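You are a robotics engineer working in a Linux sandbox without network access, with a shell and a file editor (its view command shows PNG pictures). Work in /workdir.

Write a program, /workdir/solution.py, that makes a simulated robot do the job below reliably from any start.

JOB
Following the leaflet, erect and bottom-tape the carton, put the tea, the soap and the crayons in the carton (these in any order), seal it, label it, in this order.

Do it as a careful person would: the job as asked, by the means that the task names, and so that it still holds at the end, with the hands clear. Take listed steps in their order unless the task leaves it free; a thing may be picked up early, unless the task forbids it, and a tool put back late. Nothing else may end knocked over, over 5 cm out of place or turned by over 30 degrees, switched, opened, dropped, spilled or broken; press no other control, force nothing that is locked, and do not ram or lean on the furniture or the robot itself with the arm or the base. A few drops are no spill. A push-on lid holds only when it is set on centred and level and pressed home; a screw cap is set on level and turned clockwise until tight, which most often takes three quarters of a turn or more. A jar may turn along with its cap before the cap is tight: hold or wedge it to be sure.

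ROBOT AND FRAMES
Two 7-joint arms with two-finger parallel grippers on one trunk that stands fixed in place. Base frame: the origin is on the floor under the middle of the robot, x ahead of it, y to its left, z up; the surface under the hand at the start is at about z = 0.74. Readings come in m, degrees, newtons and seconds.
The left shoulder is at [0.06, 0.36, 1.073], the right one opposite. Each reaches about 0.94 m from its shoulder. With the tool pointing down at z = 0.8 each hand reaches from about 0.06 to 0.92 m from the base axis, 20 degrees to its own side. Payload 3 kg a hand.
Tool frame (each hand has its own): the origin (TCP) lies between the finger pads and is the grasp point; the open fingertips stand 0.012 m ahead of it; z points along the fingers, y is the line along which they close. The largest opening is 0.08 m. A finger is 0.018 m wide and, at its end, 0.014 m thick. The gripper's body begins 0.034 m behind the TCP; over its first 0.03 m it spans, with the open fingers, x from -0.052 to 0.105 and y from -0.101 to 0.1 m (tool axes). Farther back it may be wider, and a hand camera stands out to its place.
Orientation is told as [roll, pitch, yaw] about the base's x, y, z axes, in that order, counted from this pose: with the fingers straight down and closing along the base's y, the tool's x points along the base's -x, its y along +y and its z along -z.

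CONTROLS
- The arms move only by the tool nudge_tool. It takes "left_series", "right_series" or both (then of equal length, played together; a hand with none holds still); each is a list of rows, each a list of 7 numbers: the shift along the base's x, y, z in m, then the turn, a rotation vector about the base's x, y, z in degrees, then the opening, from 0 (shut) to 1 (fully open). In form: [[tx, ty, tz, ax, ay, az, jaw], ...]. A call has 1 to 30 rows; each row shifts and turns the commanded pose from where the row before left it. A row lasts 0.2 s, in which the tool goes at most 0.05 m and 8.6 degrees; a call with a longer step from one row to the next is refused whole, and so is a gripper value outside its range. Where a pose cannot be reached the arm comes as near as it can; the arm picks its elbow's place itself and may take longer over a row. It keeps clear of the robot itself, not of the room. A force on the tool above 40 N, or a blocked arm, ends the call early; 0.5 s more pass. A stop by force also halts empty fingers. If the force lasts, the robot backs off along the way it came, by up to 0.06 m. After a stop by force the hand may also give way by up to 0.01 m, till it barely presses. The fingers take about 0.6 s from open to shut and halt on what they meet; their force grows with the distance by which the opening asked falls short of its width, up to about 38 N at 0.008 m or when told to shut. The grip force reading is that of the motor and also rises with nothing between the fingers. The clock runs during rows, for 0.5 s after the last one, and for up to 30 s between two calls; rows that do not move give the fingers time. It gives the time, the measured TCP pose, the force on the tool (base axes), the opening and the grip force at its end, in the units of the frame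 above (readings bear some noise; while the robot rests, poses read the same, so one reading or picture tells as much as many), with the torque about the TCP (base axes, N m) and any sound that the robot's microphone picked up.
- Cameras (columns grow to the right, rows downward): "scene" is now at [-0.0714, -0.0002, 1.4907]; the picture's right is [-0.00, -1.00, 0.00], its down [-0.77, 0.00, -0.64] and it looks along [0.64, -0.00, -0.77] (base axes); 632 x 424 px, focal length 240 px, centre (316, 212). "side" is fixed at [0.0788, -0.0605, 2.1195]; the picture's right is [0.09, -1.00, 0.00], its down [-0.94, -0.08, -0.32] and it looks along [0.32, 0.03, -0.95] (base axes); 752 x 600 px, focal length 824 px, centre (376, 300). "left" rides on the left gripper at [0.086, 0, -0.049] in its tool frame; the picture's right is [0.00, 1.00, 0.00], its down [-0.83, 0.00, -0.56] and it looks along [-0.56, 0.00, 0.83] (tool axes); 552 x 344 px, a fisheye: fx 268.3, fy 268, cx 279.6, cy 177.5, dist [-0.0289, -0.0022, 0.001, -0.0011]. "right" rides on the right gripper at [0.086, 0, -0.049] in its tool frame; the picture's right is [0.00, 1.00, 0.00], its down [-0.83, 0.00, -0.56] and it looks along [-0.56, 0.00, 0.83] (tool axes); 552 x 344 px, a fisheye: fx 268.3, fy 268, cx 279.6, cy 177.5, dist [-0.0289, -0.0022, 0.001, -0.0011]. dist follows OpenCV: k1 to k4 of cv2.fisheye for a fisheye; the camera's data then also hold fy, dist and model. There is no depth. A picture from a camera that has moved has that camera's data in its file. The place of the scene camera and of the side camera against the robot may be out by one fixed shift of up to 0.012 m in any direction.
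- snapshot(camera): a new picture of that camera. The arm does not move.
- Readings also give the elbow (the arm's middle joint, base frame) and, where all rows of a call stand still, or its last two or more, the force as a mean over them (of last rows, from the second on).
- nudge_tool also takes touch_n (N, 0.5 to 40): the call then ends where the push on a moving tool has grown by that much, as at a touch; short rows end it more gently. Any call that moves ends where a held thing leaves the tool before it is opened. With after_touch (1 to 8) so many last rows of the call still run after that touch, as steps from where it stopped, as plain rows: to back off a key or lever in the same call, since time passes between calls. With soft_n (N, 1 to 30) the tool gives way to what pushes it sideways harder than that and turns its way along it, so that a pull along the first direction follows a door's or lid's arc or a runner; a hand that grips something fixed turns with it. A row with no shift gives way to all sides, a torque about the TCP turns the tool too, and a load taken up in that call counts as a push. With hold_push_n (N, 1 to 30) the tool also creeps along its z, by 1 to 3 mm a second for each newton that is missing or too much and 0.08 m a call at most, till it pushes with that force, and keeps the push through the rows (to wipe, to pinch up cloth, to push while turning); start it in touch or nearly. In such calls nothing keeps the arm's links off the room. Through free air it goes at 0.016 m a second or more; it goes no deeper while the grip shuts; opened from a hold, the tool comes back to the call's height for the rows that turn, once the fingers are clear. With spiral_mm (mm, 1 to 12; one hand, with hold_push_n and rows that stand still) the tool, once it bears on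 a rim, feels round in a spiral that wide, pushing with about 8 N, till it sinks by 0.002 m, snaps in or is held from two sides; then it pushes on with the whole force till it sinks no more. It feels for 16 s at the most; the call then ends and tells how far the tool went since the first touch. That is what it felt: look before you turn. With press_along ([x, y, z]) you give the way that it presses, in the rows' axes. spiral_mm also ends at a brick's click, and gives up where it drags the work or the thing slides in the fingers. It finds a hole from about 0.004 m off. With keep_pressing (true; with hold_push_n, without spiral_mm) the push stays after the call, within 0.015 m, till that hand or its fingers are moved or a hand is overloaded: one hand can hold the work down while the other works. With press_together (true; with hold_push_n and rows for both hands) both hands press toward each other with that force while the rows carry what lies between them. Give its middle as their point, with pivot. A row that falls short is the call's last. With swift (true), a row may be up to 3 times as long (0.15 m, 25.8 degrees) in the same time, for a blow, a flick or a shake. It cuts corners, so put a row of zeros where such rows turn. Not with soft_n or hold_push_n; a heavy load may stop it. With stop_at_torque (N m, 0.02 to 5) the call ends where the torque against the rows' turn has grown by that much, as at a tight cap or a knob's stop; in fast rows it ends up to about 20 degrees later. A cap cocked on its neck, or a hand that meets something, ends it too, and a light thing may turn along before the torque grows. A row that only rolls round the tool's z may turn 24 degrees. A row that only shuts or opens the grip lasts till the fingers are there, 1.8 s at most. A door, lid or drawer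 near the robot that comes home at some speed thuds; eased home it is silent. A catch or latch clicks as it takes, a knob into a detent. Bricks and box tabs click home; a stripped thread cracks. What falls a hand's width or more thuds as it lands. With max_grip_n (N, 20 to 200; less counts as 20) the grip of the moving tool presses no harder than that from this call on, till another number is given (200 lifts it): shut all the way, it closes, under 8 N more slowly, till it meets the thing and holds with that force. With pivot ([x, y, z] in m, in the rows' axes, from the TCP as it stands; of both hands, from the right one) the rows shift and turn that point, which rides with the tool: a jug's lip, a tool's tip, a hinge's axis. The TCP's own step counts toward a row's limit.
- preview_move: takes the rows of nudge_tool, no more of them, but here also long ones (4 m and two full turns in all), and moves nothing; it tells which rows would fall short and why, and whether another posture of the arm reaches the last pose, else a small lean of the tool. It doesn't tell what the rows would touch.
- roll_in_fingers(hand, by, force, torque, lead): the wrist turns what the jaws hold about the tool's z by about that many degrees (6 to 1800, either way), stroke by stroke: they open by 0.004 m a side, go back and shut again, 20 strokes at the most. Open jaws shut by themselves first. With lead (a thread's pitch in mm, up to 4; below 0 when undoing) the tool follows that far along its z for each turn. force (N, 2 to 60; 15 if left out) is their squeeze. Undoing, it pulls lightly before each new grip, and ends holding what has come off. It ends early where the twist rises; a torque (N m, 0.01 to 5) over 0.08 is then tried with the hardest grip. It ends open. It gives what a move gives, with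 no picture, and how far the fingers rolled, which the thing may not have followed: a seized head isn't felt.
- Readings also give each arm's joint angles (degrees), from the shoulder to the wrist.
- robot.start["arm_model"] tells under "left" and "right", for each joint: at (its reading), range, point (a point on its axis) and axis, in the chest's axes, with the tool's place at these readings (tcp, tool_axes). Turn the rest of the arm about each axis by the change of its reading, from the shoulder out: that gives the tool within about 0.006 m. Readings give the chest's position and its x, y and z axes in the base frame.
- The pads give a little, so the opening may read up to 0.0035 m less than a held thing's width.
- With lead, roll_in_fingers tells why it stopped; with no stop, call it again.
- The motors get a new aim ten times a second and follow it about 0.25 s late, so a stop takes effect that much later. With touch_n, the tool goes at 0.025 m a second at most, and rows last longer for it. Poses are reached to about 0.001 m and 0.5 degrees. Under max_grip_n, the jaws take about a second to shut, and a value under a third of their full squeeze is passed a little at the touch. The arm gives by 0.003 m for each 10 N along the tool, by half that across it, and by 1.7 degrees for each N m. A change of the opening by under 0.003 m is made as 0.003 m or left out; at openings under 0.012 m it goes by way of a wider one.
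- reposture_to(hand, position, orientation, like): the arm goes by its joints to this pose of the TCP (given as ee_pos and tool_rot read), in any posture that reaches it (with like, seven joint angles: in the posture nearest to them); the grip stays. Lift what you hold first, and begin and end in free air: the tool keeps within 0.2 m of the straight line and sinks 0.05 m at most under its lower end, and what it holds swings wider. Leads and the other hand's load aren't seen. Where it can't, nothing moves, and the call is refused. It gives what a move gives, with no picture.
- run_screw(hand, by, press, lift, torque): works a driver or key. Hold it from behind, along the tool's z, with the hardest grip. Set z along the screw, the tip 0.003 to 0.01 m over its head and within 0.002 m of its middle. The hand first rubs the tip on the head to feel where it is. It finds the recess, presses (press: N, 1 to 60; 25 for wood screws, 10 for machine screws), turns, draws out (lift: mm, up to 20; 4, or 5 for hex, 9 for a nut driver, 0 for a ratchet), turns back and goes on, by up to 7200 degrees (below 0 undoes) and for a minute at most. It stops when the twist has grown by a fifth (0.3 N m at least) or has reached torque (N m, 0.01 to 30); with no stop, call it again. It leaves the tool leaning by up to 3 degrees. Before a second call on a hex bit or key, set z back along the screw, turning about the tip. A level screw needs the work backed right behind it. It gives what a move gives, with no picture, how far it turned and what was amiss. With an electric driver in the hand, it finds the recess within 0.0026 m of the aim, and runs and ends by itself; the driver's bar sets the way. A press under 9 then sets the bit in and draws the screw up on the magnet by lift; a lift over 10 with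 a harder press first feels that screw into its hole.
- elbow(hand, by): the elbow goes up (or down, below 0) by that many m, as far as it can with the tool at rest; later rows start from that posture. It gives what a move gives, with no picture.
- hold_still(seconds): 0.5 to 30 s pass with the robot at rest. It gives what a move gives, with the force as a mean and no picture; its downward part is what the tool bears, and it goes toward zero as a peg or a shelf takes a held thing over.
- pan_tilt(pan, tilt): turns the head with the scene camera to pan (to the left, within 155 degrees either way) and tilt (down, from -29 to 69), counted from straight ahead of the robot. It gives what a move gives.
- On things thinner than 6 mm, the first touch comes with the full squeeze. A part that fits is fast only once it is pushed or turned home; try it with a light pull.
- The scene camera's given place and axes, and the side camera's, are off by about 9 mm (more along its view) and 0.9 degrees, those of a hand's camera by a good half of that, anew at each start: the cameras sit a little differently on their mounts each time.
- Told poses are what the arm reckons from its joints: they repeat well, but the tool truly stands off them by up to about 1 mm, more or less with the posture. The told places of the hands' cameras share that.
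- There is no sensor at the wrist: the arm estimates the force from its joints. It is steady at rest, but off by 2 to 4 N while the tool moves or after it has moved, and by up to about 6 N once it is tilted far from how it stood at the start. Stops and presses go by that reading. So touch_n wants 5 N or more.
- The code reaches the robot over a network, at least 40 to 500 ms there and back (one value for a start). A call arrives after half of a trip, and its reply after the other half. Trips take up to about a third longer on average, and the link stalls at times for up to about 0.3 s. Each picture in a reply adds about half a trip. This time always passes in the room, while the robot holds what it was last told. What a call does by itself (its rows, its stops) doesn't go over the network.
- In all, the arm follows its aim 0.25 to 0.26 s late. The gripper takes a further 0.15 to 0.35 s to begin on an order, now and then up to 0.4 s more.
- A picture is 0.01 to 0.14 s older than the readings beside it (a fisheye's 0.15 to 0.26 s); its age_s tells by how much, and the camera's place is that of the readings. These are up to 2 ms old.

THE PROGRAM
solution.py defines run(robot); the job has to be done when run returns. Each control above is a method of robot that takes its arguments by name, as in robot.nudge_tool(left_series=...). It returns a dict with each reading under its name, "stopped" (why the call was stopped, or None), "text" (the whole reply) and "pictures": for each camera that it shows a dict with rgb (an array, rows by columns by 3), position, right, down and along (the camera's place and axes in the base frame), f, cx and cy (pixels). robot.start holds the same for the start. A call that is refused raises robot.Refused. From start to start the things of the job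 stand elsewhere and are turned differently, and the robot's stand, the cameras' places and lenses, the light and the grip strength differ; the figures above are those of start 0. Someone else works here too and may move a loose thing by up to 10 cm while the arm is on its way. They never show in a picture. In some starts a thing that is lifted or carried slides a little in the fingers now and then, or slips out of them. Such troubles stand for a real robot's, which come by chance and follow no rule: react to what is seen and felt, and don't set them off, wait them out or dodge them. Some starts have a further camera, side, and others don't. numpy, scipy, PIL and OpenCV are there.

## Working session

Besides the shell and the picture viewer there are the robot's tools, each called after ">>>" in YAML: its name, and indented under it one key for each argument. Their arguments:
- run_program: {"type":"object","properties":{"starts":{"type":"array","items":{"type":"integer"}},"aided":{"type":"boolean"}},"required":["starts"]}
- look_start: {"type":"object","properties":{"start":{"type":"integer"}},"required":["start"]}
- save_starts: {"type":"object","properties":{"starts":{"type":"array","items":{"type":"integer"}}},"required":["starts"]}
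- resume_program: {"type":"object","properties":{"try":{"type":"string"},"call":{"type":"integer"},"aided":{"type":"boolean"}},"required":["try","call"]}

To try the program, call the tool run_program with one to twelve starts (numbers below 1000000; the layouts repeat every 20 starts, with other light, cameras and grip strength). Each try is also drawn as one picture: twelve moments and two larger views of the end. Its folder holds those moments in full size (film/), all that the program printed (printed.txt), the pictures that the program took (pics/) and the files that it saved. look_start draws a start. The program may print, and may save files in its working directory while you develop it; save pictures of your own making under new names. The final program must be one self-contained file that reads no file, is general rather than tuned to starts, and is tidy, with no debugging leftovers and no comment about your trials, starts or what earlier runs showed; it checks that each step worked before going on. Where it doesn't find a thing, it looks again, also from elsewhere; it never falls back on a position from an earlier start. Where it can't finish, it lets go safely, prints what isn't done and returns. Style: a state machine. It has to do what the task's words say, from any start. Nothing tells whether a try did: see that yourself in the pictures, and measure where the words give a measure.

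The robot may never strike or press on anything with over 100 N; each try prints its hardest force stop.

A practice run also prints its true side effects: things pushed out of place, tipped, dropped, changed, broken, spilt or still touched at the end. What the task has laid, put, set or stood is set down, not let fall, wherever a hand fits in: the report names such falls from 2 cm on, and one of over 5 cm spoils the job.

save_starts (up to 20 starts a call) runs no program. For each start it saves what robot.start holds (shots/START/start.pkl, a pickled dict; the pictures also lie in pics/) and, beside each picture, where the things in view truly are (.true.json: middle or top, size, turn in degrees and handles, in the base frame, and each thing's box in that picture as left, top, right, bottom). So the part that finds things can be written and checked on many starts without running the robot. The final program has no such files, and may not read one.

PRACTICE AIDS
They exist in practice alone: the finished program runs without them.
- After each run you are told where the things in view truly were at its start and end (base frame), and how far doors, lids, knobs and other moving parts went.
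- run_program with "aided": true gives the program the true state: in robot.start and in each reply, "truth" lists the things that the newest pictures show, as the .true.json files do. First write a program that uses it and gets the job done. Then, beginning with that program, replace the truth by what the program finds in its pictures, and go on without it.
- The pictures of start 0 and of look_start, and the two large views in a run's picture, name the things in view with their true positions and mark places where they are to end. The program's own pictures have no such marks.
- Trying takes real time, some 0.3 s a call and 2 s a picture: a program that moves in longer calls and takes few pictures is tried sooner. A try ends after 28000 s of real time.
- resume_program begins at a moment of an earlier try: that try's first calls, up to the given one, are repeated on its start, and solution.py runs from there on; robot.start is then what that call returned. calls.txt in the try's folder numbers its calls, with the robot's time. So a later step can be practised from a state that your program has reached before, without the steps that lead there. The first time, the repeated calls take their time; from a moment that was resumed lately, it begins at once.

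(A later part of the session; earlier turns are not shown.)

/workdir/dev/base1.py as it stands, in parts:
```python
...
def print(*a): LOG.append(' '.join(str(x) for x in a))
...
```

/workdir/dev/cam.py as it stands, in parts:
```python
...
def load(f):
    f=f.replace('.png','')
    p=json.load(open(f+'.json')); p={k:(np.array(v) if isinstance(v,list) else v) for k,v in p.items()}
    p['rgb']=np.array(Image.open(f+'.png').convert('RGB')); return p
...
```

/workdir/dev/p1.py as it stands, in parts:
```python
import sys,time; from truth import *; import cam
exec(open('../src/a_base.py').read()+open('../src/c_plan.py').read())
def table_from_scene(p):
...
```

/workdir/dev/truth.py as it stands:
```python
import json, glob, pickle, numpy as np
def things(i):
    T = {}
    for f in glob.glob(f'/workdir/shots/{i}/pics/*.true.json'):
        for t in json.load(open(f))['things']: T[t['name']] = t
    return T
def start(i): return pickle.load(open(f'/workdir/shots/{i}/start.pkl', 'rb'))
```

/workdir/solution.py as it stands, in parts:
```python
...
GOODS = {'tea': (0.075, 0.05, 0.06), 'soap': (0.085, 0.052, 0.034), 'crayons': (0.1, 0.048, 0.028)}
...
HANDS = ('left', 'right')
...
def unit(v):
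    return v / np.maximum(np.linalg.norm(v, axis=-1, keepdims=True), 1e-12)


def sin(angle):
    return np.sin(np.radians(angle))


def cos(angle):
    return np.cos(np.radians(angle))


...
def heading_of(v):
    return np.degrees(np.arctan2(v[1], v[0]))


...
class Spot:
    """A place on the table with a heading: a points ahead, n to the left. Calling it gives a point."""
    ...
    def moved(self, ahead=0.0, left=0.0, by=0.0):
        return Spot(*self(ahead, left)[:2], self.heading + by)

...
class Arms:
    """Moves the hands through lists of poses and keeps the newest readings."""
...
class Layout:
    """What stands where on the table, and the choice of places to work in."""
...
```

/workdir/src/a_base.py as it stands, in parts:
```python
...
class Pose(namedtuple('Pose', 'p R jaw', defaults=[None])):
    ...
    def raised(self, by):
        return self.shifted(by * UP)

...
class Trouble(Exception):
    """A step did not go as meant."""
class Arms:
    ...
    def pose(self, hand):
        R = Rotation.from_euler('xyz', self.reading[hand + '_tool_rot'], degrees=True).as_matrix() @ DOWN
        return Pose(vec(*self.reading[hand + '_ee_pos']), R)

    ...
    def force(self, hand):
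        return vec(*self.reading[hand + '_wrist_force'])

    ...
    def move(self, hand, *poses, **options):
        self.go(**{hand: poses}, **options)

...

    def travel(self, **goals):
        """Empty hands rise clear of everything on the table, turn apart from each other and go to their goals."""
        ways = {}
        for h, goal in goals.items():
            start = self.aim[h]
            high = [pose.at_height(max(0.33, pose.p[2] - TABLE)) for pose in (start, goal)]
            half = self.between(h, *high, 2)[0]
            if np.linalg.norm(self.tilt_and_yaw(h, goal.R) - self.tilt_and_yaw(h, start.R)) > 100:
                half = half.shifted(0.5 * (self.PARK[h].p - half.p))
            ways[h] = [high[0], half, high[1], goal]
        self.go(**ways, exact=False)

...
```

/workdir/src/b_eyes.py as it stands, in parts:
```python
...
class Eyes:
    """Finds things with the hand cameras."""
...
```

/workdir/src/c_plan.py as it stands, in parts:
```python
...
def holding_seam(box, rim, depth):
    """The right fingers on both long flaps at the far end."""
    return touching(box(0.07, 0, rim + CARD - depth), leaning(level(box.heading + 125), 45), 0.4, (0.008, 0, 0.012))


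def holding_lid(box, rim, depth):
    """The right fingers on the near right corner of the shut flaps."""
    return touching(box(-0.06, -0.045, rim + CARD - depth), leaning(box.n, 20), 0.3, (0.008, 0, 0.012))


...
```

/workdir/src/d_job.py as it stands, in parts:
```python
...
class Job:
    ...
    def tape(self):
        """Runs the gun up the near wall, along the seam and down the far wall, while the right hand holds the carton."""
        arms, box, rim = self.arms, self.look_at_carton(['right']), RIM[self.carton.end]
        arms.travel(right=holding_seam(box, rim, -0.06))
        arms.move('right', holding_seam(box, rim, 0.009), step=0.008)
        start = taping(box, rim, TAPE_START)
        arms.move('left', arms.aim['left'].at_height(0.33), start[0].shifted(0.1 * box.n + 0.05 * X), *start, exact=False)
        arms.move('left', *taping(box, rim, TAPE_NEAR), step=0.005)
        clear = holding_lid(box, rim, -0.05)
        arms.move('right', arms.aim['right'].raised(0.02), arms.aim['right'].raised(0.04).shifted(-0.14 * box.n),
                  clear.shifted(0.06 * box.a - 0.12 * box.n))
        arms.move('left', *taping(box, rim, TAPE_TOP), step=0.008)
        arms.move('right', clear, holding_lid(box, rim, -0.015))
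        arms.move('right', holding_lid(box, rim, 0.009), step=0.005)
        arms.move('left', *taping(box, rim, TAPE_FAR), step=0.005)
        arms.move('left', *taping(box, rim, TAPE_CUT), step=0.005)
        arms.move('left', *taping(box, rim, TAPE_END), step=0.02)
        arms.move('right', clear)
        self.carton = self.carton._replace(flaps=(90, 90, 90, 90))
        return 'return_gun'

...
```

```bash
cd /workdir && cat > dev/h_log.py <<'E'


# ==== dev harness: log + record
import sys as _sys, pickle as _pickle, traceback as _tb, time as _time
_LOG = open('log.txt', 'w'); _T = {}; _N = [0]; _REC = []
def log(*a): print(*a, file=_LOG, flush=True)
def _where():
    f = _sys._getframe(2)
    while f and not f.f_code.co_qualname.startswith(('Job', 'Eyes')): f = f.f_back
    return f'{f.f_code.co_name}+{f.f_lineno - f.f_code.co_firstlineno}' if f else ''
_call = Arms.call
def _logged(self, control, **k):
    _N[0] += 1
    try: _call(self, control, **k)
    except Exception as e: log(_N[0], control, 'REFUSED', e); raise
    r = self.reading; f = lambda h: ','.join(str(int(round(v))) for v in r[h + '_wrist_force'])
    hs = [h for h in HANDS if h + '_series' in k] or HANDS
    log(_N[0], _where(), control[:5], f"t{r['time_s']:.0f}", *[f"{h[0].upper()} F{f(h)} w{r[h + '_width'] * 1000:.1f} q" + ','.join(str(int(v)) for v in r[h + '_joint angles']) for h in hs],
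        *[l[:150] for l in r['text'].splitlines() if l.startswith('heard') or 'out of reach' in l], r['stopped'] or '')
Arms.call = _logged
_picture = Eyes.picture
class _Spy:
    def __init__(s, robot): s.r = robot
    def __getattr__(s, n): return getattr(s.r, n)
    def snapshot(s, camera):
        _N[0] += 1; r = s.r.snapshot(camera=camera); r['pictures'][camera].update(call=_N[0], camera=camera)
        for t in _things(r): _T[t['name']] = dict(t, call=_N[0])
        return r
def _things(r):
    t = r.get('truth') or []
    return t['things'] if isinstance(t, dict) else t
def _plain(v):
    if isinstance(v, Spot): return ('Spot', v.x, v.y, v.heading)
    if isinstance(v, Carton): return ('Carton', *map(_plain, v))
    if isinstance(v, Layout): return ('Layout', {k: _plain(x) for k, x in vars(v).items()})
    if isinstance(v, Block): return ('Block', _plain(v.spot), v.size, v.slope)
    if isinstance(v, Pose): return ('Pose', *v)
    if type(v) is dict: return {k: _plain(x) for k, x in v.items()}
    if type(v) in (list, tuple): return type(v)(map(_plain, v))
    return v
def _rich(v):
    if type(v) is tuple and v and isinstance(v[0], str) and v[0] in ('Spot', 'Carton', 'Block', 'Pose'): return globals()[v[0]](*map(_rich, v[1:]))
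    if type(v) is tuple and v and isinstance(v[0], str) and v[0] == 'Layout':
        L = Layout.__new__(Layout); vars(L).update(_rich(v[1])); return L
    if type(v) is dict: return {k: _rich(x) for k, x in v.items()}
    if type(v) in (list, tuple): return type(v)(map(_rich, v))
    return v
_STATES = {}
def _enter(job, name):
    log(f'== {name} @{_N[0]}')
    _STATES[_N[0]] = ({k: _plain(v) for k, v in vars(job).items() if k not in ('arms', 'eyes')} | {'state': name}, _plain(job.arms.aim),
                      {k: _plain(v) for k, v in vars(job.eyes).items() if k not in ('arms', 'robot')})
    _STATES[_N[0]] = _pickle.loads(_pickle.dumps(_STATES[_N[0]]))
    _pickle.dump(_STATES, open('states.pkl', 'wb'))
def _wrap_state(name):
    inner = getattr(Job, name)
    def outer(self, *a, **k):
        if self.state == name and not a: 
            _enter(self, name)
            if name in STOP and _N[0] > _N0[0] or sum(s[0]['state'] == name for s in _STATES.values()) > 9: raise SystemExit
        return inner(self, *a, **k)
    setattr(Job, name, outer)
_N0 = [0]
def run(robot):
    for n, v in list(vars(Job).items()):
        if callable(v) and not n.startswith('_') and n != 'run': _wrap_state(n)
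    for t in _things(robot.start): _T[t['name']] = dict(t, call=0)
    job = Job(_Spy(robot)); t0 = _time.time()
    if RESUME:
        _N[0] = _N0[0] = RESUME[0]; j, aim, e = _rich(_pickle.loads(RESUME[1])); vars(job).update(j); vars(job.eyes).update(e); job.arms.aim = aim
    try: job.run()
    except SystemExit: print('stopped at', job.state)
    except Exception: log(_tb.format_exc()); print(_N[0], job.state, _tb.format_exc().splitlines()[-1][:200])
    log('real', round(_time.time() - t0), 'cpu', round(_time.process_time()))
E
cat > dev/h_truth.py <<'E'


# ==== dev harness: truth instead of vision
def _true_carton(T, end):
    w = {k: np.array(T[f'carton {k} wall']['centre']) for k in ('left', 'right', 'back') if f'carton {k} wall' in T}
    k = next(iter(w)); t = T[f'carton {k} wall']; th = t['now'] if k != 'back' else 180 - t['now']; yc = -unit(np.array(t['axis']))
    if 'left' in w and 'right' in w: xc = unit(w['right'] - w['left'])
    else:
        n = [n for n in T if n.startswith(('carton front', 'carton back')) and 'flap' in n][0]
        xc = unit(np.array(T[n]['axis'])) * (1 if ('back' in n) == ('bottom' in n) else -1)
    zc = np.cross(xc, yc); s = cos(th) * xc + sin(th) * zc
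    m = np.mean([w[k] + {'left': 0.1 * xc, 'right': -0.1 * xc, 'back': -0.07 * s}[k] for k in w], 0)
    names = ('right', 'left', 'front', 'back') if end == 'bottom' else ('left', 'right', 'front', 'back')
    return Carton(Spot(m[0], m[1], heading_of(-xc if end == 'bottom' else xc)), th if end == 'bottom' else 180 - th,
                  tuple(T.get(f'carton {n} {end} flap', {}).get('now') for n in names), end)
def _true(kind, T, *a):
    S = lambda n, d=0: Spot(*T[n]['centre'][:2], T[n]['yaw'] + d)
    if kind == 'carton': return _true_carton(T, a[-1].end)
    if kind == 'good': return S(a[0], 90)
    if kind == 'gun': return S('red tape gun')
    if kind == 'label': return S('return waybill', 90)
    if kind == 'flat':
        if 'carton left wall' in T and 'carton back wall' in T:
            l, b = (np.array(T[f'carton {k} wall']['centre']) for k in ('left', 'back')); return Spot(*b[:2], heading_of(b - l)).moved(-0.069)
        return Spot(*T['carton inside']['top'][:2], T['carton inside']['yaw']).moved(0.071, 0.044)
def _table_from_scene(p):
    xs = np.arange(0.15, 1.25, 0.005); ys = np.arange(-0.8, 0.9, 0.005)
    P = np.stack(list(np.meshgrid(xs, ys, indexing='ij')) + [np.full((len(xs), len(ys)), 0.74)], -1); d = P - p['position']
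    uv = (np.stack([d @ p['right'], d @ p['down']], -1) / (d @ p['along'])[..., None] * p['f'] + (p['cx'], p['cy'])).astype(np.float32)
    im = cv2.remap(cv2.GaussianBlur(p['rgb'], (0, 0), 0.7), uv[..., 0], uv[..., 1], 1).astype(float) + 1
    L = np.log(im); c = np.stack([L[..., 0] - L[..., 1], L[..., 2] - L[..., 1], L[..., 1] * 0.12], -1)
    s = c[60:130, 100:290].reshape(-1, 3)[::7]; s = s[s[:, 1] < -0.04]
    ref = s[np.argmax((np.linalg.norm(s[:, None] - s[None], axis=2) < 0.02).sum(1))]
    m = cv2.morphologyEx((np.linalg.norm(c - ref, axis=2) < 0.05).astype(np.uint8), cv2.MORPH_OPEN, np.ones((4, 4)))
    n, lab, st, _ = cv2.connectedComponentsWithStats(m); keep = [k for k in range(1, n) if st[k, 4] > 300 and (lab[60:130, 100:290] == k).any()]
    h = cv2.boxPoints(cv2.minAreaRect(P[np.isin(lab, keep)][:, :2].astype(np.float32))).astype(float)
    return h if cv2.contourArea(h.astype(np.float32), True) > 0 else h[::-1]
def _record(kind, pics, args, T, result=None):
    _REC.append(dict(kind=kind, pics=[{k: v for k, v in p.items() if k != 'rgb'} for p in pics], args=_plain(args), T=dict(T), result=_plain(result)))
    _pickle.dump(_REC, open('rec.pkl', 'wb'))
def _stub(kind):
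    def fit(self, pics, *a):
        fresh = lambda: {n: t for n, t in _T.items() if t['call'] >= pics[0]['call']}
        for cam in (None, 'scene', 'side'):
            if cam and (cam == 'scene' or 'side' in self.robot.start.get('pictures', {})): self.robot.snapshot(cam)
            try: r = _true(kind, fresh(), *a)
            except (KeyError, StopIteration, IndexError): continue
            if kind != 'carton' or None not in r.flaps: break
        if kind == 'carton': r = r._replace(flaps=tuple(g if f is None else f for f, g in zip(r.flaps, a[-1].flaps)))
        _record(kind, pics, a, fresh()); log('   see', kind, *a[:-1], tuple(r) if kind == 'carton' else r); return r
    return fit
def _find_all(self, pics):
    _record('all', pics, (), _T); S = lambda n, d=0: Spot(*_T[n]['centre'][:2], _T[n]['yaw'] + d)
    return Layout(_table_from_scene(self.robot.start['pictures']['scene']), S('leaflet', 90), S('return waybill', 90), S('red tape gun'), {n: S(n, 90) for n in GOODS}), _true('flat', _T)
if TRUTH:
    for _k in 'flat carton good gun label'.split(): setattr(Eyes, 'fit_' + _k, _stub(_k))
    Eyes.find_all = _find_all
    Eyes.fit_mounts = lambda self, views: _record('mounts', sum(views, []), (), _T)
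E
cat > B <<'E'
#!/usr/bin/env python3
"""B [truth] [stop=a,b] [resume=RUN@CALL] [extra=file] | B final"""
import sys, glob, pickle
a = dict((x.split('=') + [''])[:2] for x in sys.argv[1:])
s = '\n\n\n'.join(open(f).read().strip('\n') for f in sorted(glob.glob('/workdir/src/*.py'))) + '\n'
if 'final' not in a:
    res = None
    if 'resume' in a:
        r, c = a['resume'].split('@'); st = pickle.load(open(glob.glob(f'/workdir/runs/{int(r):03d}_*/states.pkl')[0], 'rb'))[int(c)]
        if 'state' in a: st[0]['state'] = a['state']
        res = (int(c), pickle.dumps(st))
    s += f"\nTRUTH = {'truth' in a}; STOP = {a.get('stop', '').split(',')}; RESUME = {res!r}\n"
    s += open('/workdir/dev/h_log.py').read() + open('/workdir/dev/h_truth.py').read()
    if 'extra' in a: s += open(a['extra']).read()
open('/workdir/solution.py', 'w').write(s); compile(s, 'solution.py', 'exec')
E
chmod +x B && ./B truth
```

```text
(no output)
```

>>> run_program:
  starts: [10,3]
  aided: true

```text
start 10: the program ran to its end; ended at 15 s after 15 calls; force stops 0; side effects: none; picture: runs/047_start10/film.png
truly, at the start (base frame, m): tea middle [0.734, -0.096, 0.77], turned 19.0 degrees; carton inside top [0.594, 0.245, 0.813], turned -88.0 degrees; soap middle [0.515, -0.2, 0.757], turned -90.0 degrees; crayons middle [0.497, -0.355, 0.754], turned -38.0 degrees; return waybill middle [0.665, -0.24, 0.815], turned -90.0 degrees; carton left bottom flap middle [0.555, 0.274, 0.748], turned to 0.0 degrees (shut 90.0, open 0.0); carton front bottom flap middle [0.552, 0.244, 0.742], turned to 0.0 degrees (shut 90.0, open 0.0); carton left wall middle [0.637, 0.277, 0.748], turned to 2.0 degrees (shut 90.0, open 0.0); carton back bottom flap middle [0.557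, 0.104, 0.751], turned to 0.0 degrees (shut 90.0, open 0.0); label feeder middle [0.691, -0.24, 0.777], turned -90.0 degrees; carton right bottom flap middle [0.562, 0.074, 0.744], turned to -0.0 degrees (shut 90.0, open 0.0); red tape gun middle [0.634, 0.454, 0.769], turned 10.0 degrees; carton back wall middle [0.644, 0.107, 0.751], turned to 178.0 degrees (shut 90.0, open 0.0); carton left top flap middle [0.72, 0.28, 0.748], turned to 0.0 degrees (shut 90.0, open 0.0); carton front top flap middle [0.725, 0.25, 0.742], turned to 0.0 degrees (shut 90.0, open 0.0); carton right wall middle [0.645, 0.077, 0.744], turned to 2.0 degrees (shut 90.0, open 0.0)
truly, at the end (base frame, m): tea middle [0.734, -0.096, 0.77], turned 19.0 degrees; carton inside top [0.594, 0.245, 0.813], turned -88.0 degrees; soap middle [0.515, -0.2, 0.757], turned -90.0 degrees; crayons middle [0.497, -0.355, 0.754], turned -38.0 degrees; return waybill middle [0.665, -0.24, 0.815], turned -90.0 degrees
truly, parts that move: carton left bottom flap turns from 90 (shut) to 0 (open) degrees: 0 at the start, 0 to 0 on the way, 0 at the end; carton front bottom flap turns from 90 (shut) to 0 (open) degrees: 0 at the start, 0 to 0 on the way, 0 at the end; carton left wall turns from 90 (shut) to 0 (open) degrees: 2 at the start, 2 to 2 on the way, 2 at the end; carton back bottom flap turns from 90 (shut) to 0 (open) degrees: 0 at the start, 0 to 0 on the way, 0 at the end; carton right bottom flap turns from 90 (shut) to 0 (open) degrees: -0 at the start, -0 to -0 on the way, -0 at the end; carton back wall turns from 90 (shut) to 0 (open) degrees: 178 at the start, 178 to 178 on the way, 178 at the end; carton left top flap turns from 90 (shut) to 0 (open) degrees: 0 at the start, 0 to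 0 on the way, 0 at the end; carton front top flap turns from 90 (shut) to 0 (open) degrees: 0 at the start, 0 to 0 on the way, 0 at the end
15 survey KeyError: 'leaflet'

start 3: the program ran to its end; ended at 311 s after 127 calls; force stops 1, the hardest at 46 N; side effects: return box back bottom is still touched; return box front bottom is still touched; return gun is still touched; picture: runs/047_start3/film.png
truly, at the start (base frame, m): tea middle [0.534, -0.035, 0.77], turned 101.0 degrees; carton inside top [0.445, 0.25, 0.813], turned -90.0 degrees; soap middle [0.355, -0.08, 0.757], turned -178.0 degrees; crayons middle [0.459, -0.301, 0.754], turned 99.0 degrees; return waybill middle [0.565, -0.19, 0.815], turned -90.0 degrees; label feeder middle [0.591, -0.19, 0.777], turned -90.0 degrees; carton left wall middle [0.49, 0.28, 0.748], turned to 2.0 degrees (shut 90.0, open 0.0); carton left bottom flap middle [0.408, 0.28, 0.748], turned to 0.0 degrees (shut 90.0, open 0.0); carton front bottom flap middle [0.404, 0.25, 0.742], turned to 0.0 degrees (shut 90.0, open 0.0); carton left top flap middle [0.572, 0.28, 0.748], turned to 0.0 degrees (shut 90.0, open 0.0); carton front top flap middle [0.576, 0.25, 0.742], turned to 0.0 degrees (shut 90.0, open 0.0); carton back wall middle [0.49, 0.11, 0.751], turned to 178.0 degrees (shut 90.0, open 0.0); carton back bottom flap middle [0.404, 0.11, 0.751], turned to 0.0 degrees (shut 90.0, open 0.0); carton back top flap middle [0.576, 0.11, 0.751], turned to 0.0 degrees (shut 90.0, open 0.0); carton right wall middle [0.49, 0.08, 0.744], turned to 2.0 degrees (shut 90.0, open 0.0); carton right bottom flap middle [0.408, 0.08, 0.744], turned to -0.0 degrees (shut 90.0, open 0.0)
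truly, at the end (base frame, m): carton middle [0.474, 0.247, 0.861], turned 157.0 degrees; tea middle [0.46, -0.161, 0.77], turned 90.0 degrees; carton inside top [0.447, 0.181, 0.906], turned 157.0 degrees; soap middle [0.73, -0.251, 0.757], turned -150.0 degrees; crayons middle [0.459, -0.301, 0.754], turned 99.0 degrees; return waybill middle [0.565, -0.19, 0.815], turned -90.0 degrees; carton left bottom flap middle [0.506, 0.157, 0.909], turned to 89.0 degrees (shut 90.0, open 0.0); red tape gun middle [0.532, 0.502, 0.817], turned 10.0 degrees; carton front bottom flap middle [0.462, 0.217, 0.926], turned to 67.1 degrees (shut 90.0, open 0.0); carton back bottom flap middle [0.427, 0.147, 0.926], turned to 67.5 degrees (shut 90.0, open 0.0); carton left wall middle [0.538, 0.142, 0.861], turned to 87.7 degrees (shut 90.0, open 0.0); carton back wall middle [0.414, 0.117, 0.861], turned to 92.3 degrees (shut 90.0, open 0.0); carton right bottom flap middle [0.383, 0.206, 0.909], turned to 89.0 degrees (shut 90.0, open 0.0); carton left top flap middle [0.538, 0.142, 0.779], turned to -0.8 degrees (shut 90.0, open 0.0); carton right wall middle [0.35, 0.221, 0.861], turned to 87.7 degrees (shut 90.0, open 0.0); carton front top flap middle [0.474, 0.246, 0.775], turned to 2.5 degrees (shut 90.0, open 0.0)
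truly, parts that move: carton left wall turns from 90 (shut) to 0 (open) degrees: 2 at the start, 2 to 134.6 on the way, 87.7 at the end; carton left bottom flap turns from 90 (shut) to 0 (open) degrees: 0 at the start, 0 to 112.7 on the way, 89 at the end; carton front bottom flap turns from 90 (shut) to 0 (open) degrees: 0 at the start, -74.5 to 91 on the way, 67.1 at the end; carton left top flap turns from 90 (shut) to 0 (open) degrees: 0 at the start, -0.9 to 0 on the way, -0.8 at the end; carton front top flap turns from 90 (shut) to 0 (open) degrees: 0 at the start, 0 to 5.5 on the way, 2.5 at the end; carton back wall turns from 90 (shut) to 0 (open) degrees: 178 at the start, 45.4 to 178 on the way, 92.3 at the end; carton back bottom flap turns from 90 (shut) to 0 (open) degrees: 0 at the start, -82 to 90.3 on the way, 67.5 at the end; carton back top flap turns from 90 (shut) to 0 (open) degrees: 0 at the start, -0.4 to 5.7 on the way, 1.7 at the end
127 tape <run_path>.Trouble: stopped in row 9 (right hand): the force on the tool passed its limit at 46 N (the readings are from after the stop); the commanded pose is now the measured one
```

```bash
cd /workdir && cut -c1-170 runs/047_start3/log.txt; tail -3 runs/047_start3/calls.txt; ls runs/047_start3/pics | head -14
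```

```text
== survey @0
1 pictures_from+3 nudge t2 L F1,-1,2 w80.0 q5,-22,-13,141,-3,58,-49 R F-2,1,0 w80.0 q14,-20,0,139,2,57,-30 
4 pictures_from+3 nudge t6 L F1,0,2 w80.0 q1,-47,-3,166,12,46,-7 R F0,0,2 w80.0 q15,-37,15,161,19,38,17 
7 pictures_from+3 nudge t10 L F0,0,1 w80.0 q0,-3,-24,124,35,84,4 R F-2,1,2 w80.0 q12,-11,-13,135,44,68,17 
10 pictures_from+3 nudge t14 L F-1,0,0 w80.0 q6,26,-14,71,13,116,-9 R F-2,1,2 w80.0 q15,28,-6,68,19,113,8 
13 pictures_from+3 nudge t17 L F0,-1,1 w80.0 q1,-14,-21,116,0,95,-20 R F0,0,1 w80.0 q12,-20,-9,123,8,91,1 
== make_room @15
16 pictures_from+3 nudge t23 R F-1,1,1 w80.0 q25,15,8,114,3,63,21 
   see good tea (0.534, -0.035) heading 191.0
18 take_good+1 nudge t26 R F-1,1,1 w66.0 q30,26,3,121,-3,31,25 
19 take_good+2 nudge t27 R F0,0,1 w66.0 q30,30,3,121,-3,28,25 
20 take_good+3 nudge t29 R F0,1,0 w49.2 q30,30,3,121,-3,28,26 
21 put_aside+9 nudge t32 R F-2,0,-1 w49.2 q25,14,1,147,0,18,26 
22 put_aside+10 nudge t33 R F1,1,1 w49.2 q25,17,1,146,0,15,26 
23 put_aside+11 nudge t34 R F0,1,2 w66.0 q25,17,1,146,0,16,26 
24 put_aside+12 nudge t36 R F-1,1,1 w66.0 q24,0,1,147,0,31,26 
25 pictures_from+3 nudge t41 R F0,0,0 w80.0 q41,-11,2,149,-13,52,-39 
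   see good soap (0.355, -0.080) heading -88.0
27 take_good+1 nudge t44 R F-1,0,1 w68.0 q42,12,0,154,-1,13,-47 
28 take_good+2 nudge t45 R F-1,0,2 w68.0 q42,18,0,152,-1,8,-47 
29 take_good+3 nudge t47 R F-1,0,2 w51.8 q42,18,0,152,-1,8,-47 
30 put_aside+9 nudge t51 R F-1,0,-1 w51.8 q14,45,-6,95,7,39,-115 
31 put_aside+10 nudge t52 R F0,1,0 w51.8 q14,47,-5,94,7,38,-115 
32 put_aside+11 nudge t53 R F-1,0,0 w67.8 q14,47,-5,94,7,38,-115 
33 put_aside+12 nudge t55 R F-1,1,0 w67.8 q14,36,-6,96,5,47,-113 
== lay_out @33
34 pictures_from+3 nudge t60 L F0,0,2 w80.0 q16,-34,-9,159,-3,52,-39 R F0,2,2 w79.8 q38,-1,10,128,0,49,0 
   see flat (0.490, 0.179) heading -90.0
37 lay_out+10 nudge t64 R F-1,1,0 w79.8 q19,-21,-15,124,6,90,3 
38 lay_out+11 nudge t68 L F0,-1,1 w80.0 q17,21,4,142,-5,16,6 
39 lay_out+12 nudge t70 L F-6,0,19 w80.0 q17,25,3,141,-6,13,6 
40 lay_out+13 nudge t72 L F5,1,16 w80.0 q19,23,3,146,-6,10,8 
41 lay_out+14 nudge t73 L F2,0,1 w80.0 q18,14,5,148,-4,16,7 
== lay_out @41
42 pictures_from+3 nudge t78 L F0,0,1 w80.0 q17,-42,-10,163,-5,54,-37 R F-2,1,2 w79.8 q40,-4,10,131,1,48,1 
   see flat (0.462, 0.180) heading -90.0
== stand_up @44
45 stand_up+3 nudge t86 L F1,1,2 w56.0 q3,5,0,150,60,38,40 R F-1,0,0 w59.8 q50,21,9,125,-35,29,0 
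46 stand_up+3 nudge t87 L F1,0,2 w56.0 q2,19,1,145,71,34,27 R F-1,0,2 w59.8 q53,31,4,123,-42,22,6 
47 stand_up+4 nudge t89 L F-5,-2,24 w56.0 q2,22,2,144,73,33,24 R F-1,0,2 w59.8 q54,34,3,121,-44,21,8 
48 stand_up+5 nudge t94 R F-6,-1,1 w61.2 q57,32,-2,118,-53,23,13 
49 stand_up+8 nudge t95 R F3,2,3 w4.6 q60,32,-4,120,-56,23,18 
50 stand_up+9 nudge t96 R F2,2,4 w4.6 q60,32,-4,120,-56,23,18 
51 stand_up+13 nudge t99 L F-2,0,3 w80.0 q-24,23,-12,131,55,97,18 
52 stand_up+14 nudge t102 R F-1,0,1 w3.2 q24,38,24,80,5,83,-43 
53 stand_up+15 nudge t104 R F-1,3,6 w3.2 q24,39,24,81,5,81,-43 
54 stand_up+16 nudge t106 L F-1,0,2 w80.0 q-17,17,-7,141,64,89,18 
55 stand_up+17 nudge t110 L F0,2,3 w80.0 q-14,17,-3,141,69,86,19 R F-4,0,6 w4.0 q22,34,20,91,19,61,-16 
56 stand_up+18 hold_ t113 L F0,2,3 w80.0 q-14,17,-3,141,69,86,19 R F-4,0,6 w4.0 q22,34,20,91,19,61,-16 
57 stand_up+19 nudge t116 L F-1,0,2 w80.0 q-17,16,-6,142,64,88,18 R F0,0,4 w3.2 q22,36,23,85,11,73,-33 
58 stand_up+20 nudge t118 R F0,-1,1 w40.2 q22,36,23,85,11,73,-33 
59 stand_up+21 nudge t119 L F-3,0,3 w80.0 q-22,21,-11,134,56,94,18 R F-1,1,2 w40.2 q22,33,24,80,11,82,-31 
== square @59
60 pictures_from+3 nudge t126 L F1,0,0 w80.0 q-8,-48,0,152,19,72,-53 R F-1,0,0 w80.0 q22,-14,26,127,12,56,-14 
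61 pictures_from+3 nudge t128 L F1,0,1 w80.0 q-4,-52,4,155,14,71,-61 R F-1,1,1 w80.0 q23,-19,27,131,12,54,-12 
   see carton ((0.443, 0.170) heading 75.1, 38.2, (0.1, 0.0, 0.1, -25.4), 'bottom')
64 square+5 nudge t136 L F-1,0,3 w0.0 q-20,0,-11,141,59,100,33 R F-2,2,1 w0.0 q24,-3,-2,146,100,69,37 
65 square+5 nudge t138 L F-1,1,2 w0.0 q-19,21,-10,137,61,93,16 R F-2,2,2 w0.0 q23,19,-2,141,105,74,18 
66 square+6 nudge t142 L F-2,4,2 w0.0 q-11,13,-2,151,83,81,15 R F-3,1,3 w0.0 q29,27,4,127,106,69,24 
67 square+7 hold_ t145 L F-2,3,2 w0.0 q-11,13,-2,151,83,81,15 R F-3,2,2 w0.0 q29,27,4,127,106,69,24 
68 square+8 nudge t148 L F-1,0,3 w0.0 q-17,18,-7,141,65,90,17 R F-2,3,2 w0.0 q26,20,0,138,110,71,19 
== square @68
69 pictures_from+3 nudge t155 L F1,-1,2 w79.6 q-7,-51,1,154,20,73,-51 R F-1,1,0 w80.0 q23,-27,22,140,23,51,-8 
70 pictures_from+3 nudge t156 L F1,-1,1 w79.6 q-2,-56,5,156,14,73,-59 R F-1,1,1 w80.0 q23,-22,27,134,13,54,-12 
   see carton ((0.442, 0.170) heading 55.2, 93.8, (0.1, 0.0, 0.1, -25.4), 'bottom')
== place_tube @72
73 place_tube+6 nudge t160 R F0,0,1 w80.0 q2,-20,0,123,11,91,0 
74 place_tube+7 nudge t166 L F0,0,1 w47.6 q-27,-41,56,158,42,56,49 
75 place_tube+8 nudge t168 L F0,0,1 w3.2 q-27,-41,56,158,42,56,49 
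76 place_tube+10 nudge t172 L F1,-1,0 w3.2 q-33,-16,48,146,16,45,-17 
77 place_tube+11 nudge t174 L F0,-2,0 w32.2 q-33,-16,48,146,16,45,-17 
78 pictures_from+3 nudge t178 L F0,0,2 w80.0 q-15,-54,12,154,22,74,-68 R F-1,0,1 w80.0 q24,-18,26,131,11,54,-12 
   see carton ((0.452, 0.182) heading -20.4, 86.8, (0.1, 0.0, -0.1, -25.4), 'bottom')
== place_tube @80
== spread @80
81 spread+8 nudge t182 L F1,0,2 w0.0 q0,-10,10,144,27,52,-117 R F-1,2,0 w0.0 q26,12,26,124,1,24,-19 
82 spread+9 nudge t186 L F-1,0,8 w0.0 q-3,-6,13,148,1,37,-102 R F-1,-2,7 w0.0 q27,13,24,124,-7,43,-13 
83 spread+10 hold_ t188 L F0,0,7 w0.0 q-3,-6,13,148,1,37,-102 R F0,0,5 w0.0 q27,13,24,124,-8,43,-13 
84 spread+11 nudge t190 L F1,0,2 w0.0 q0,-9,8,143,25,53,-120 R F-1,1,0 w0.0 q23,8,28,130,6,23,-24 
85 pictures_from+3 nudge t193 L F1,-1,1 w80.0 q-15,-56,12,155,22,75,-68 R F-2,0,0 w80.0 q22,-19,28,131,13,54,-12 
   see carton ((0.454, 0.191) heading -21.0, 86.6, (0.1, 0.0, -39.5, -43.9), 'bottom')
== fold_ends @87
88 fold_ends+9 nudge t197 L F1,0,2 w80.0 q-36,-14,12,116,6,96,-27 R F-1,1,0 w0.0 q33,27,35,95,-17,61,4 
89 fold_ends+10 nudge t204 R F-1,-1,4 w0.0 q30,33,31,95,-19,57,0 
90 fold_ends+10 nudge t206 R F0,0,3 w0.0 q30,35,30,95,-21,54,0 
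91 fold_ends+11 nudge t208 R F-1,1,4 w0.0 q31,36,29,96,-22,52,0 
92 fold_ends+12 nudge t210 R F-1,0,1 w0.0 q31,30,32,95,-18,59,1 
93 pictures_from+3 nudge t214 L F0,0,3 w80.0 q-16,-55,12,155,21,75,-69 R F0,2,0 w80.0 q19,-18,31,130,13,54,-11 
   see carton ((0.459, 0.192) heading -20.8, 88.3, (54.6, 0.0, -39.4, -43.8), 'bottom')
== fold_ends @95
96 fold_ends+9 nudge t218 L F0,0,1 w80.0 q-37,-14,13,116,6,96,-27 R F-2,0,2 w0.0 q25,37,28,78,-18,68,-13 
97 fold_ends+10 nudge t224 R F-2,1,5 w0.0 q28,36,29,89,-19,59,-6 
98 fold_ends+10 nudge t227 R F-2,2,3 w0.0 q29,37,28,90,-20,56,-5 
99 fold_ends+11 nudge t228 R F0,3,4 w0.0 q29,39,27,91,-21,54,-5 
100 fold_ends+12 nudge t230 R F-1,1,1 w0.0 q27,35,28,85,-18,63,-9 
101 pictures_from+3 nudge t234 L F0,1,1 w80.0 q-17,-54,12,154,22,74,-70 R F-2,2,2 w80.0 q18,-18,32,129,13,54,-11 
   see carton ((0.453, 0.190) heading -20.4, 87.4, (54.6, 54.4, -39.3, -43.7), 'bottom')
== fold_ends @103
== fold_sides @103
104 fold_sides+4 nudge t241 L F-1,1,3 w0.0 q-28,21,9,118,47,101,32 R F-2,0,2 w80.0 q22,21,34,103,-14,58,-7 
105 fold_sides+4 nudge t242 L F-1,2,2 w0.0 q-28,24,9,118,47,98,29 R F-2,1,1 w80.0 q23,23,33,104,-15,56,-6 
106 fold_sides+5 nudge t245 R F0,1,8 w80.0 q25,29,30,107,-20,48,-3 
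107 fold_sides+10 nudge t252 L F0,3,6 w0.0 q-17,9,16,138,55,75,32 
108 fold_sides+10 nudge t252 L F0,2,11 w0.0 q-17,10,16,137,55,75,31 
109 fold_sides+8 nudge t259 R F-2,2,1 w0.0 q23,-25,19,151,99,29,30 
110 fold_sides+8 nudge t262 R F-3,2,3 w0.0 q23,3,19,150,146,51,13 
111 fold_sides+10 nudge t269 R F-3,0,6 w0.0 q32,23,21,117,148,20,14 
112 fold_sides+10 nudge t270 R F-3,0,12 w0.0 q32,23,21,117,148,21,13 
113 fold_sides+11 hold_ t279 L F1,1,12 w0.0 q-17,10,16,137,55,75,31 R F-3,0,11 w0.0 q32,23,21,117,148,21,13 
114 fold_sides+12 nudge t280 L F-1,0,2 w0.0 q-22,10,13,132,52,88,33 R F-2,3,1 w0.0 q27,10,22,131,147,31,17 
115 pictures_from+3 nudge t287 L F1,0,3 w80.0 q-14,-53,9,154,20,75,-65 R F0,0,0 w80.0 q22,-20,28,132,14,52,-7 
116 pictures_from+3 nudge t288 L F0,0,1 w80.0 q-13,-55,10,155,19,74,-67 R F0,2,0 w80.0 q22,-18,29,129,11,54,-10 
   see carton ((0.445, 0.189) heading -21.5, 87.6, (88.6, 88.6, 52.6, 52.3), 'bottom')
== take_gun @118
119 pictures_from+3 nudge t293 L F0,0,1 w80.0 q-36,2,20,133,-2,56,-4 
   see gun (0.534, 0.504) heading 10.0
121 take_gun+3 nudge t299 L F-1,0,1 w56.0 q-50,19,30,143,-28,21,-165 
122 take_gun+4 nudge t301 L F0,0,0 w56.0 q-44,26,23,141,-36,17,-158 
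123 take_gun+5 nudge t302 L F0,0,1 w22.0 q-44,26,23,141,-36,17,-158 
124 take_gun+7 nudge t304 L F1,-2,-4 w22.0 q-54,16,35,144,-23,24,-168 
== tape @124
   see carton ((0.445, 0.189) heading -21.5, 87.6, (88.6, 88.6, 52.6, 52.3), 'bottom')
126 tape+3 nudge t308 R F-3,2,2 w31.6 q20,24,25,107,51,37,-99 
127 tape+4 nudge t311 R F-2,1,12 w31.6 q19,29,27,107,52,33,-104 stopped in row 9 (right hand): the force on the tool passed its limit at 46 N (the readings are from after
Traceback (most recent call last):
  File "solution.py", line 999, in run
    try: job.run()
         ~~~~~~~^^
  File "solution.py", line 645, in run
    self.state = getattr(self, self.state)()
                 ~~~~~~~~~~~~~~~~~~~~~~~~~^^
  File "solution.py", line 989, in outer
    return inner(self, *a, **k)
  File "solution.py", line 824, in tape
    arms.move('right', holding_seam(box, rim, 0.009), step=0.008)
    ~~~~~~~~~^^^^^^^^^^^^^^^^^^^^^^^^^^^^^^^^^^^^^^^^^^^^^^^^^^^^
  File "solution.py", line 233, in move
    self.go(**{hand: poses}, **options)
    ~~~~~~~^^^^^^^^^^^^^^^^^^^^^^^^^^^^
  File "solution.py", line 208, in go
    self.follow({h: path[1:] for h, path in paths.items()}, exact)
    ~~~~~~~~~~~^^^^^^^^^^^^^^^^^^^^^^^^^^^^^^^^^^^^^^^^^^^^^^^^^^^
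  File "solution.py", line 222, in follow
    raise Trouble(self.reading['stopped'])
<run_path>.Trouble: stopped in row 9 (right hand): the force on the tool passed its limit at 46 N (the readings are from after the stop); the commanded pose is now the me

real 296 cpu 4
125 304.2 s snapshot
126 308.2 s nudge_tool
127 310.9 s nudge_tool
000_left.json
000_left.png
000_right.json
000_right.png
000_scene.json
000_scene.png
000_side.json
000_side.png
002_left.json
002_left.png
003_right.json
003_right.png
006_left.json
006_left.png
```

View /workdir/runs/047_start3/film.png

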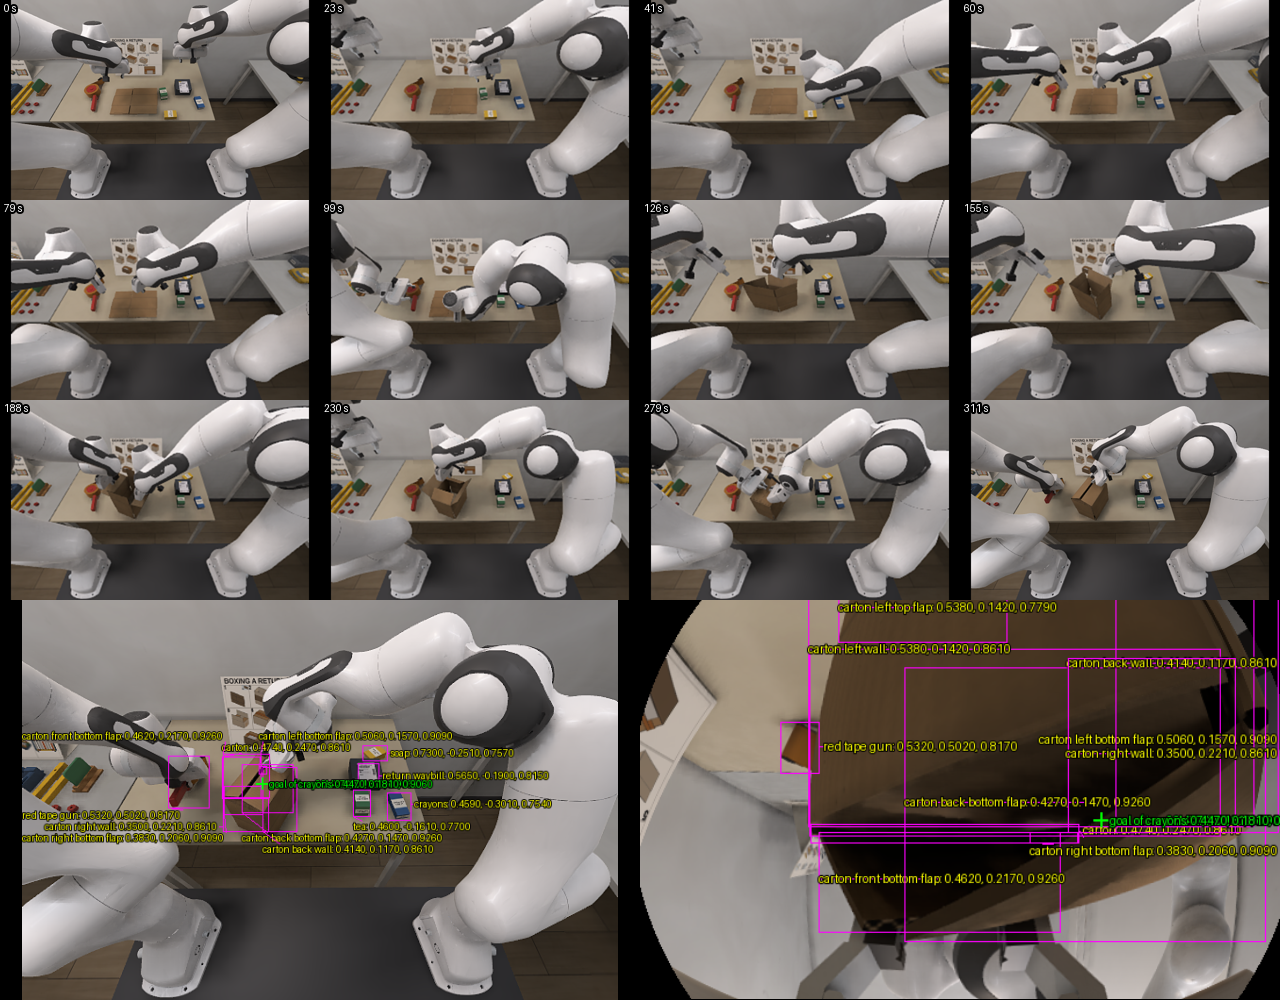

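```bash
cd /workdir && python3 - <<'E'
s=open('src/a_base.py').read()
s=s.replace('''    def travel(self, **goals):''','''    def press(self, hand, pose, force):
        """Brings a hand down on something at about this pose, till it bears on it with that force."""
        self.move(hand, pose.raised(0.006), step=0.015)
        self.move(hand, pose.raised(-0.001), step=0.003)
        for _ in range(5):
            missing = force - self.force(hand)[2]
            if missing < 3:
                return
            self.move(hand, self.aim[hand].raised(-min(missing / 3500, 0.004)), step=0.002)
        raise Trouble(f'there is nothing under the {hand} hand')

    def travel(self, **goals):''')
open('src/a_base.py','w').write(s)
s=open('src/d_job.py').read()
s=s.replace("arms.move('right', holding_seam(box, rim, 0.009), step=0.008)","arms.press('right', holding_seam(box, rim, 0), 25)")
s=s.replace("""        arms.move('right', clear, holding_lid(box, rim, -0.015))
        arms.move('right', holding_lid(box, rim, 0.009), step=0.005)
""","""        arms.move('right', clear)
        arms.press('right', holding_lid(box, rim, 0), 20)
""")
open('src/d_job.py','w').write(s)
s=open('dev/h_truth.py').read()
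s=s.replace("S('leaflet', 90), S('return waybill', 90), S('red tape gun'), {","S('leaflet', 90) if 'leaflet' in _T else Spot(*_LEAF[tuple(_T['return waybill']['centre'][:2])]), S('return waybill', 90), S('red tape gun'), {")
import sys; sys.path.insert(0,'dev')
from truth import things
LEAF={0:(0.865,0.2,0),2:(0.79,0.12,-12),3:(0.88,0.16,2),4:(0.89,0.19,1),5:(0.91,0.16,2),6:(0.81,0.11,-2),7:(0.82,0.0,0),8:(0.83,0.19,-16),9:(0.84,0.09,0),10:(0.94,0.22,2),12:(0.95,0.05,3),13:(0.92,0.25,-11),14:(0.84,0.02,0),19:(0.8,0.15,9)}
D={}
for i in range(20):
    T=things(i); D[tuple(T['return waybill']['centre'][:2])]=LEAF.get(i) or (*T['leaflet']['centre'][:2],T['leaflet']['yaw']+90)
print(len(D))
s=s.replace("def _find_all(",f"_LEAF = {D}\ndef _find_all(")
open('dev/h_truth.py','w').write(s)
E
cat > L <<'E'
#!/bin/bash
# L [run-glob] [from-call] : log without joint angles (Q=1 keeps them)
d=$(ls -d /workdir/runs/${1:-*}* | sort -V | tail -1); echo $d
awk -v f=${2:-0} -v t=${3:-9999} '/^[0-9]+ /{n=$1} n>=f && n<=t' $d/log.txt | grep -v '^  File\|^    \|^Trace' | sed -E "s/ nudge//; $( [ -z "$Q" ] && echo 's/ q[-0-9,]+//g')" | cut -c1-190
E
./B truth resume=47@124 2>&1 | tail -1; sed -i "s/glob.glob(f'\/workdir\/runs\/{int(r):03d}_\*\/states.pkl')\[0\]/glob.glob(f'\/workdir\/runs\/{int(r.split(\"_\")[0]):03d}_start{(r+\"_*\").split(\"_\")[1]}\/states.pkl')[0]/" B; ./B truth resume=47_3@124
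```

```text
19
```

>>> resume_program:
  try: "047_start3"
  call: 124
  aided: true

```text
start 3: the program ran to its end; ended at 358 s after 23 calls; force stops 0; side effects: return gun is still touched; picture: runs/048_start3/film.png
truly, at the start (base frame, m): tea middle [0.534, -0.035, 0.77], turned 101.0 degrees; carton inside top [0.445, 0.25, 0.813], turned -90.0 degrees; soap middle [0.355, -0.08, 0.757], turned -178.0 degrees; crayons middle [0.459, -0.301, 0.754], turned 99.0 degrees; return waybill middle [0.565, -0.19, 0.815], turned -90.0 degrees; label feeder middle [0.591, -0.19, 0.777], turned -90.0 degrees; carton left wall middle [0.49, 0.28, 0.748], turned to 2.0 degrees (shut 90.0, open 0.0); carton left bottom flap middle [0.408, 0.28, 0.748], turned to 0.0 degrees (shut 90.0, open 0.0); carton front bottom flap middle [0.404, 0.25, 0.742], turned to 0.0 degrees (shut 90.0, open 0.0); carton left top flap middle [0.572, 0.28, 0.748], turned to 0.0 degrees (shut 90.0, open 0.0); carton front top flap middle [0.576, 0.25, 0.742], turned to 0.0 degrees (shut 90.0, open 0.0); carton back wall middle [0.49, 0.11, 0.751], turned to 178.0 degrees (shut 90.0, open 0.0); carton back bottom flap middle [0.404, 0.11, 0.751], turned to 0.0 degrees (shut 90.0, open 0.0); carton back top flap middle [0.576, 0.11, 0.751], turned to 0.0 degrees (shut 90.0, open 0.0); carton right wall middle [0.49, 0.08, 0.744], turned to 2.0 degrees (shut 90.0, open 0.0); carton right bottom flap middle [0.408, 0.08, 0.744], turned to -0.0 degrees (shut 90.0, open 0.0)
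truly, at the end (base frame, m): tea middle [0.46, -0.161, 0.77], turned 90.0 degrees; carton inside top [0.573, 0.098, 0.906], turned 93.0 degrees; soap middle [0.73, -0.251, 0.757], turned -150.0 degrees; crayons middle [0.459, -0.301, 0.754], turned 99.0 degrees; return waybill middle [0.565, -0.19, 0.815], turned -90.0 degrees; red tape gun middle [0.557, 0.117, 1.071], turned -159.0 degrees; carton front bottom flap middle [0.616, 0.1, 0.934], turned to 51.5 degrees (shut 90.0, open 0.0); carton back wall middle [0.501, 0.095, 0.861], turned to 90.2 degrees (shut 90.0, open 0.0); carton back bottom flap middle [0.528, 0.096, 0.935], turned to 49.8 degrees (shut 90.0, open 0.0); carton left bottom flap middle [0.576, 0.032, 0.91], turned to 86.9 degrees (shut 90.0, open 0.0); carton right wall middle [0.567, 0.2, 0.861], turned to 89.8 degrees (shut 90.0, open 0.0); carton back top flap middle [0.501, 0.095, 0.775], turned to 0.4 degrees (shut 90.0, open 0.0); carton right top flap middle [0.567, 0.2, 0.779], turned to 0.4 degrees (shut 90.0, open 0.0); carton left wall middle [0.577, -0.003, 0.861], turned to 89.8 degrees (shut 90.0, open 0.0); carton left top flap middle [0.578, -0.004, 0.779], turned to -0.8 degrees (shut 90.0, open 0.0); carton front top flap middle [0.644, 0.102, 0.775], turned to 1.0 degrees (shut 90.0, open 0.0)
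truly, parts that move: carton left wall turns from 90 (shut) to 0 (open) degrees: 2 at the start, 2 to 134.6 on the way, 89.8 at the end; carton left bottom flap turns from 90 (shut) to 0 (open) degrees: 0 at the start, 0 to 112.7 on the way, 86.9 at the end; carton front bottom flap turns from 90 (shut) to 0 (open) degrees: 0 at the start, -74.5 to 91 on the way, 51.5 at the end; carton left top flap turns from 90 (shut) to 0 (open) degrees: 0 at the start, -0.9 to 0 on the way, -0.8 at the end; carton front top flap turns from 90 (shut) to 0 (open) degrees: 0 at the start, 0 to 5.5 on the way, 1 at the end; carton back wall turns from 90 (shut) to 0 (open) degrees: 178 at the start, 45.4 to 178 on the way, 90.2 at the end; carton back bottom flap turns from 90 (shut) to 0 (open) degrees: 0 at the start, -82 to 90.3 on the way, 49.8 at the end; carton back top flap turns from 90 (shut) to 0 (open) degrees: 0 at the start, -0.4 to 5.7 on the way, 0.4 at the end
147 tape <run_path>.Trouble: there is nothing under the right hand
```

```bash
cd /workdir && Q=1 bash L
```

```text
/workdir/runs/048_start3
== tape @124
   see carton ((0.445, 0.189) heading -21.5, 87.6, (88.6, 88.6, 52.6, 52.3), 'bottom')
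126 tape+3 t308 R F-3,2,2 w31.6 q20,24,25,107,51,37,-99 
127 tape+4 t310 R F-1,0,7 w31.6 q20,30,26,107,53,33,-104 
128 tape+4 t311 R F-3,0,9 w31.6 q20,30,26,107,53,32,-105 
129 tape+4 t312 R F-3,2,9 w31.6 q20,31,27,107,53,32,-105 
130 tape+4 t314 R F-4,2,16 w31.6 q20,31,27,107,53,31,-106 
131 tape+4 t315 R F-5,1,21 w31.6 q20,31,27,107,53,31,-106 
132 tape+4 t316 R F-4,2,22 w31.6 q20,31,27,107,53,31,-106 
133 tape+6 t323 L F-2,2,-2 w22.0 q-53,-28,35,144,74,133,-133 
134 tape+6 t325 L F-2,1,-1 w22.0 q-46,-17,24,164,51,116,-172 
135 tape+7 t332 L F-2,1,-1 w22.0 q-43,-19,23,159,57,119,-178 
136 tape+7 t333 L F-2,2,-2 w22.0 q-42,-18,23,159,57,118,-181 
137 tape+9 t336 R F1,0,1 w23.6 q15,-5,36,144,23,21,-36 
138 tape+11 t344 L F-3,2,-1 w22.0 q-33,7,32,127,70,103,-119 
139 tape+11 t347 L F-3,0,0 w22.0 q-28,27,35,107,66,93,-93 
140 tape+12 t349 R F-1,0,1 w23.6 q23,13,35,125,-10,24,-2 
141 tape+13 t350 R F-1,1,1 w23.6 q27,18,31,125,-16,18,1 
142 tape+13 t352 R F0,1,2 w23.6 q27,19,30,126,-17,18,1 
143 tape+13 t353 R F0,0,2 w23.6 q28,20,29,125,-17,17,2 
144 tape+13 t354 R F0,1,1 w23.6 q28,20,29,126,-18,17,2 
145 tape+13 t355 R F-1,1,0 w23.6 q29,20,29,125,-18,16,3 
146 tape+13 t357 R F0,2,0 w23.6 q29,21,28,125,-19,16,3 
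147 tape+13 t358 R F-1,1,1 w23.6 q29,21,28,125,-19,15,3 
<run_path>.Trouble: there is nothing under the right hand

real 96 cpu 1
```

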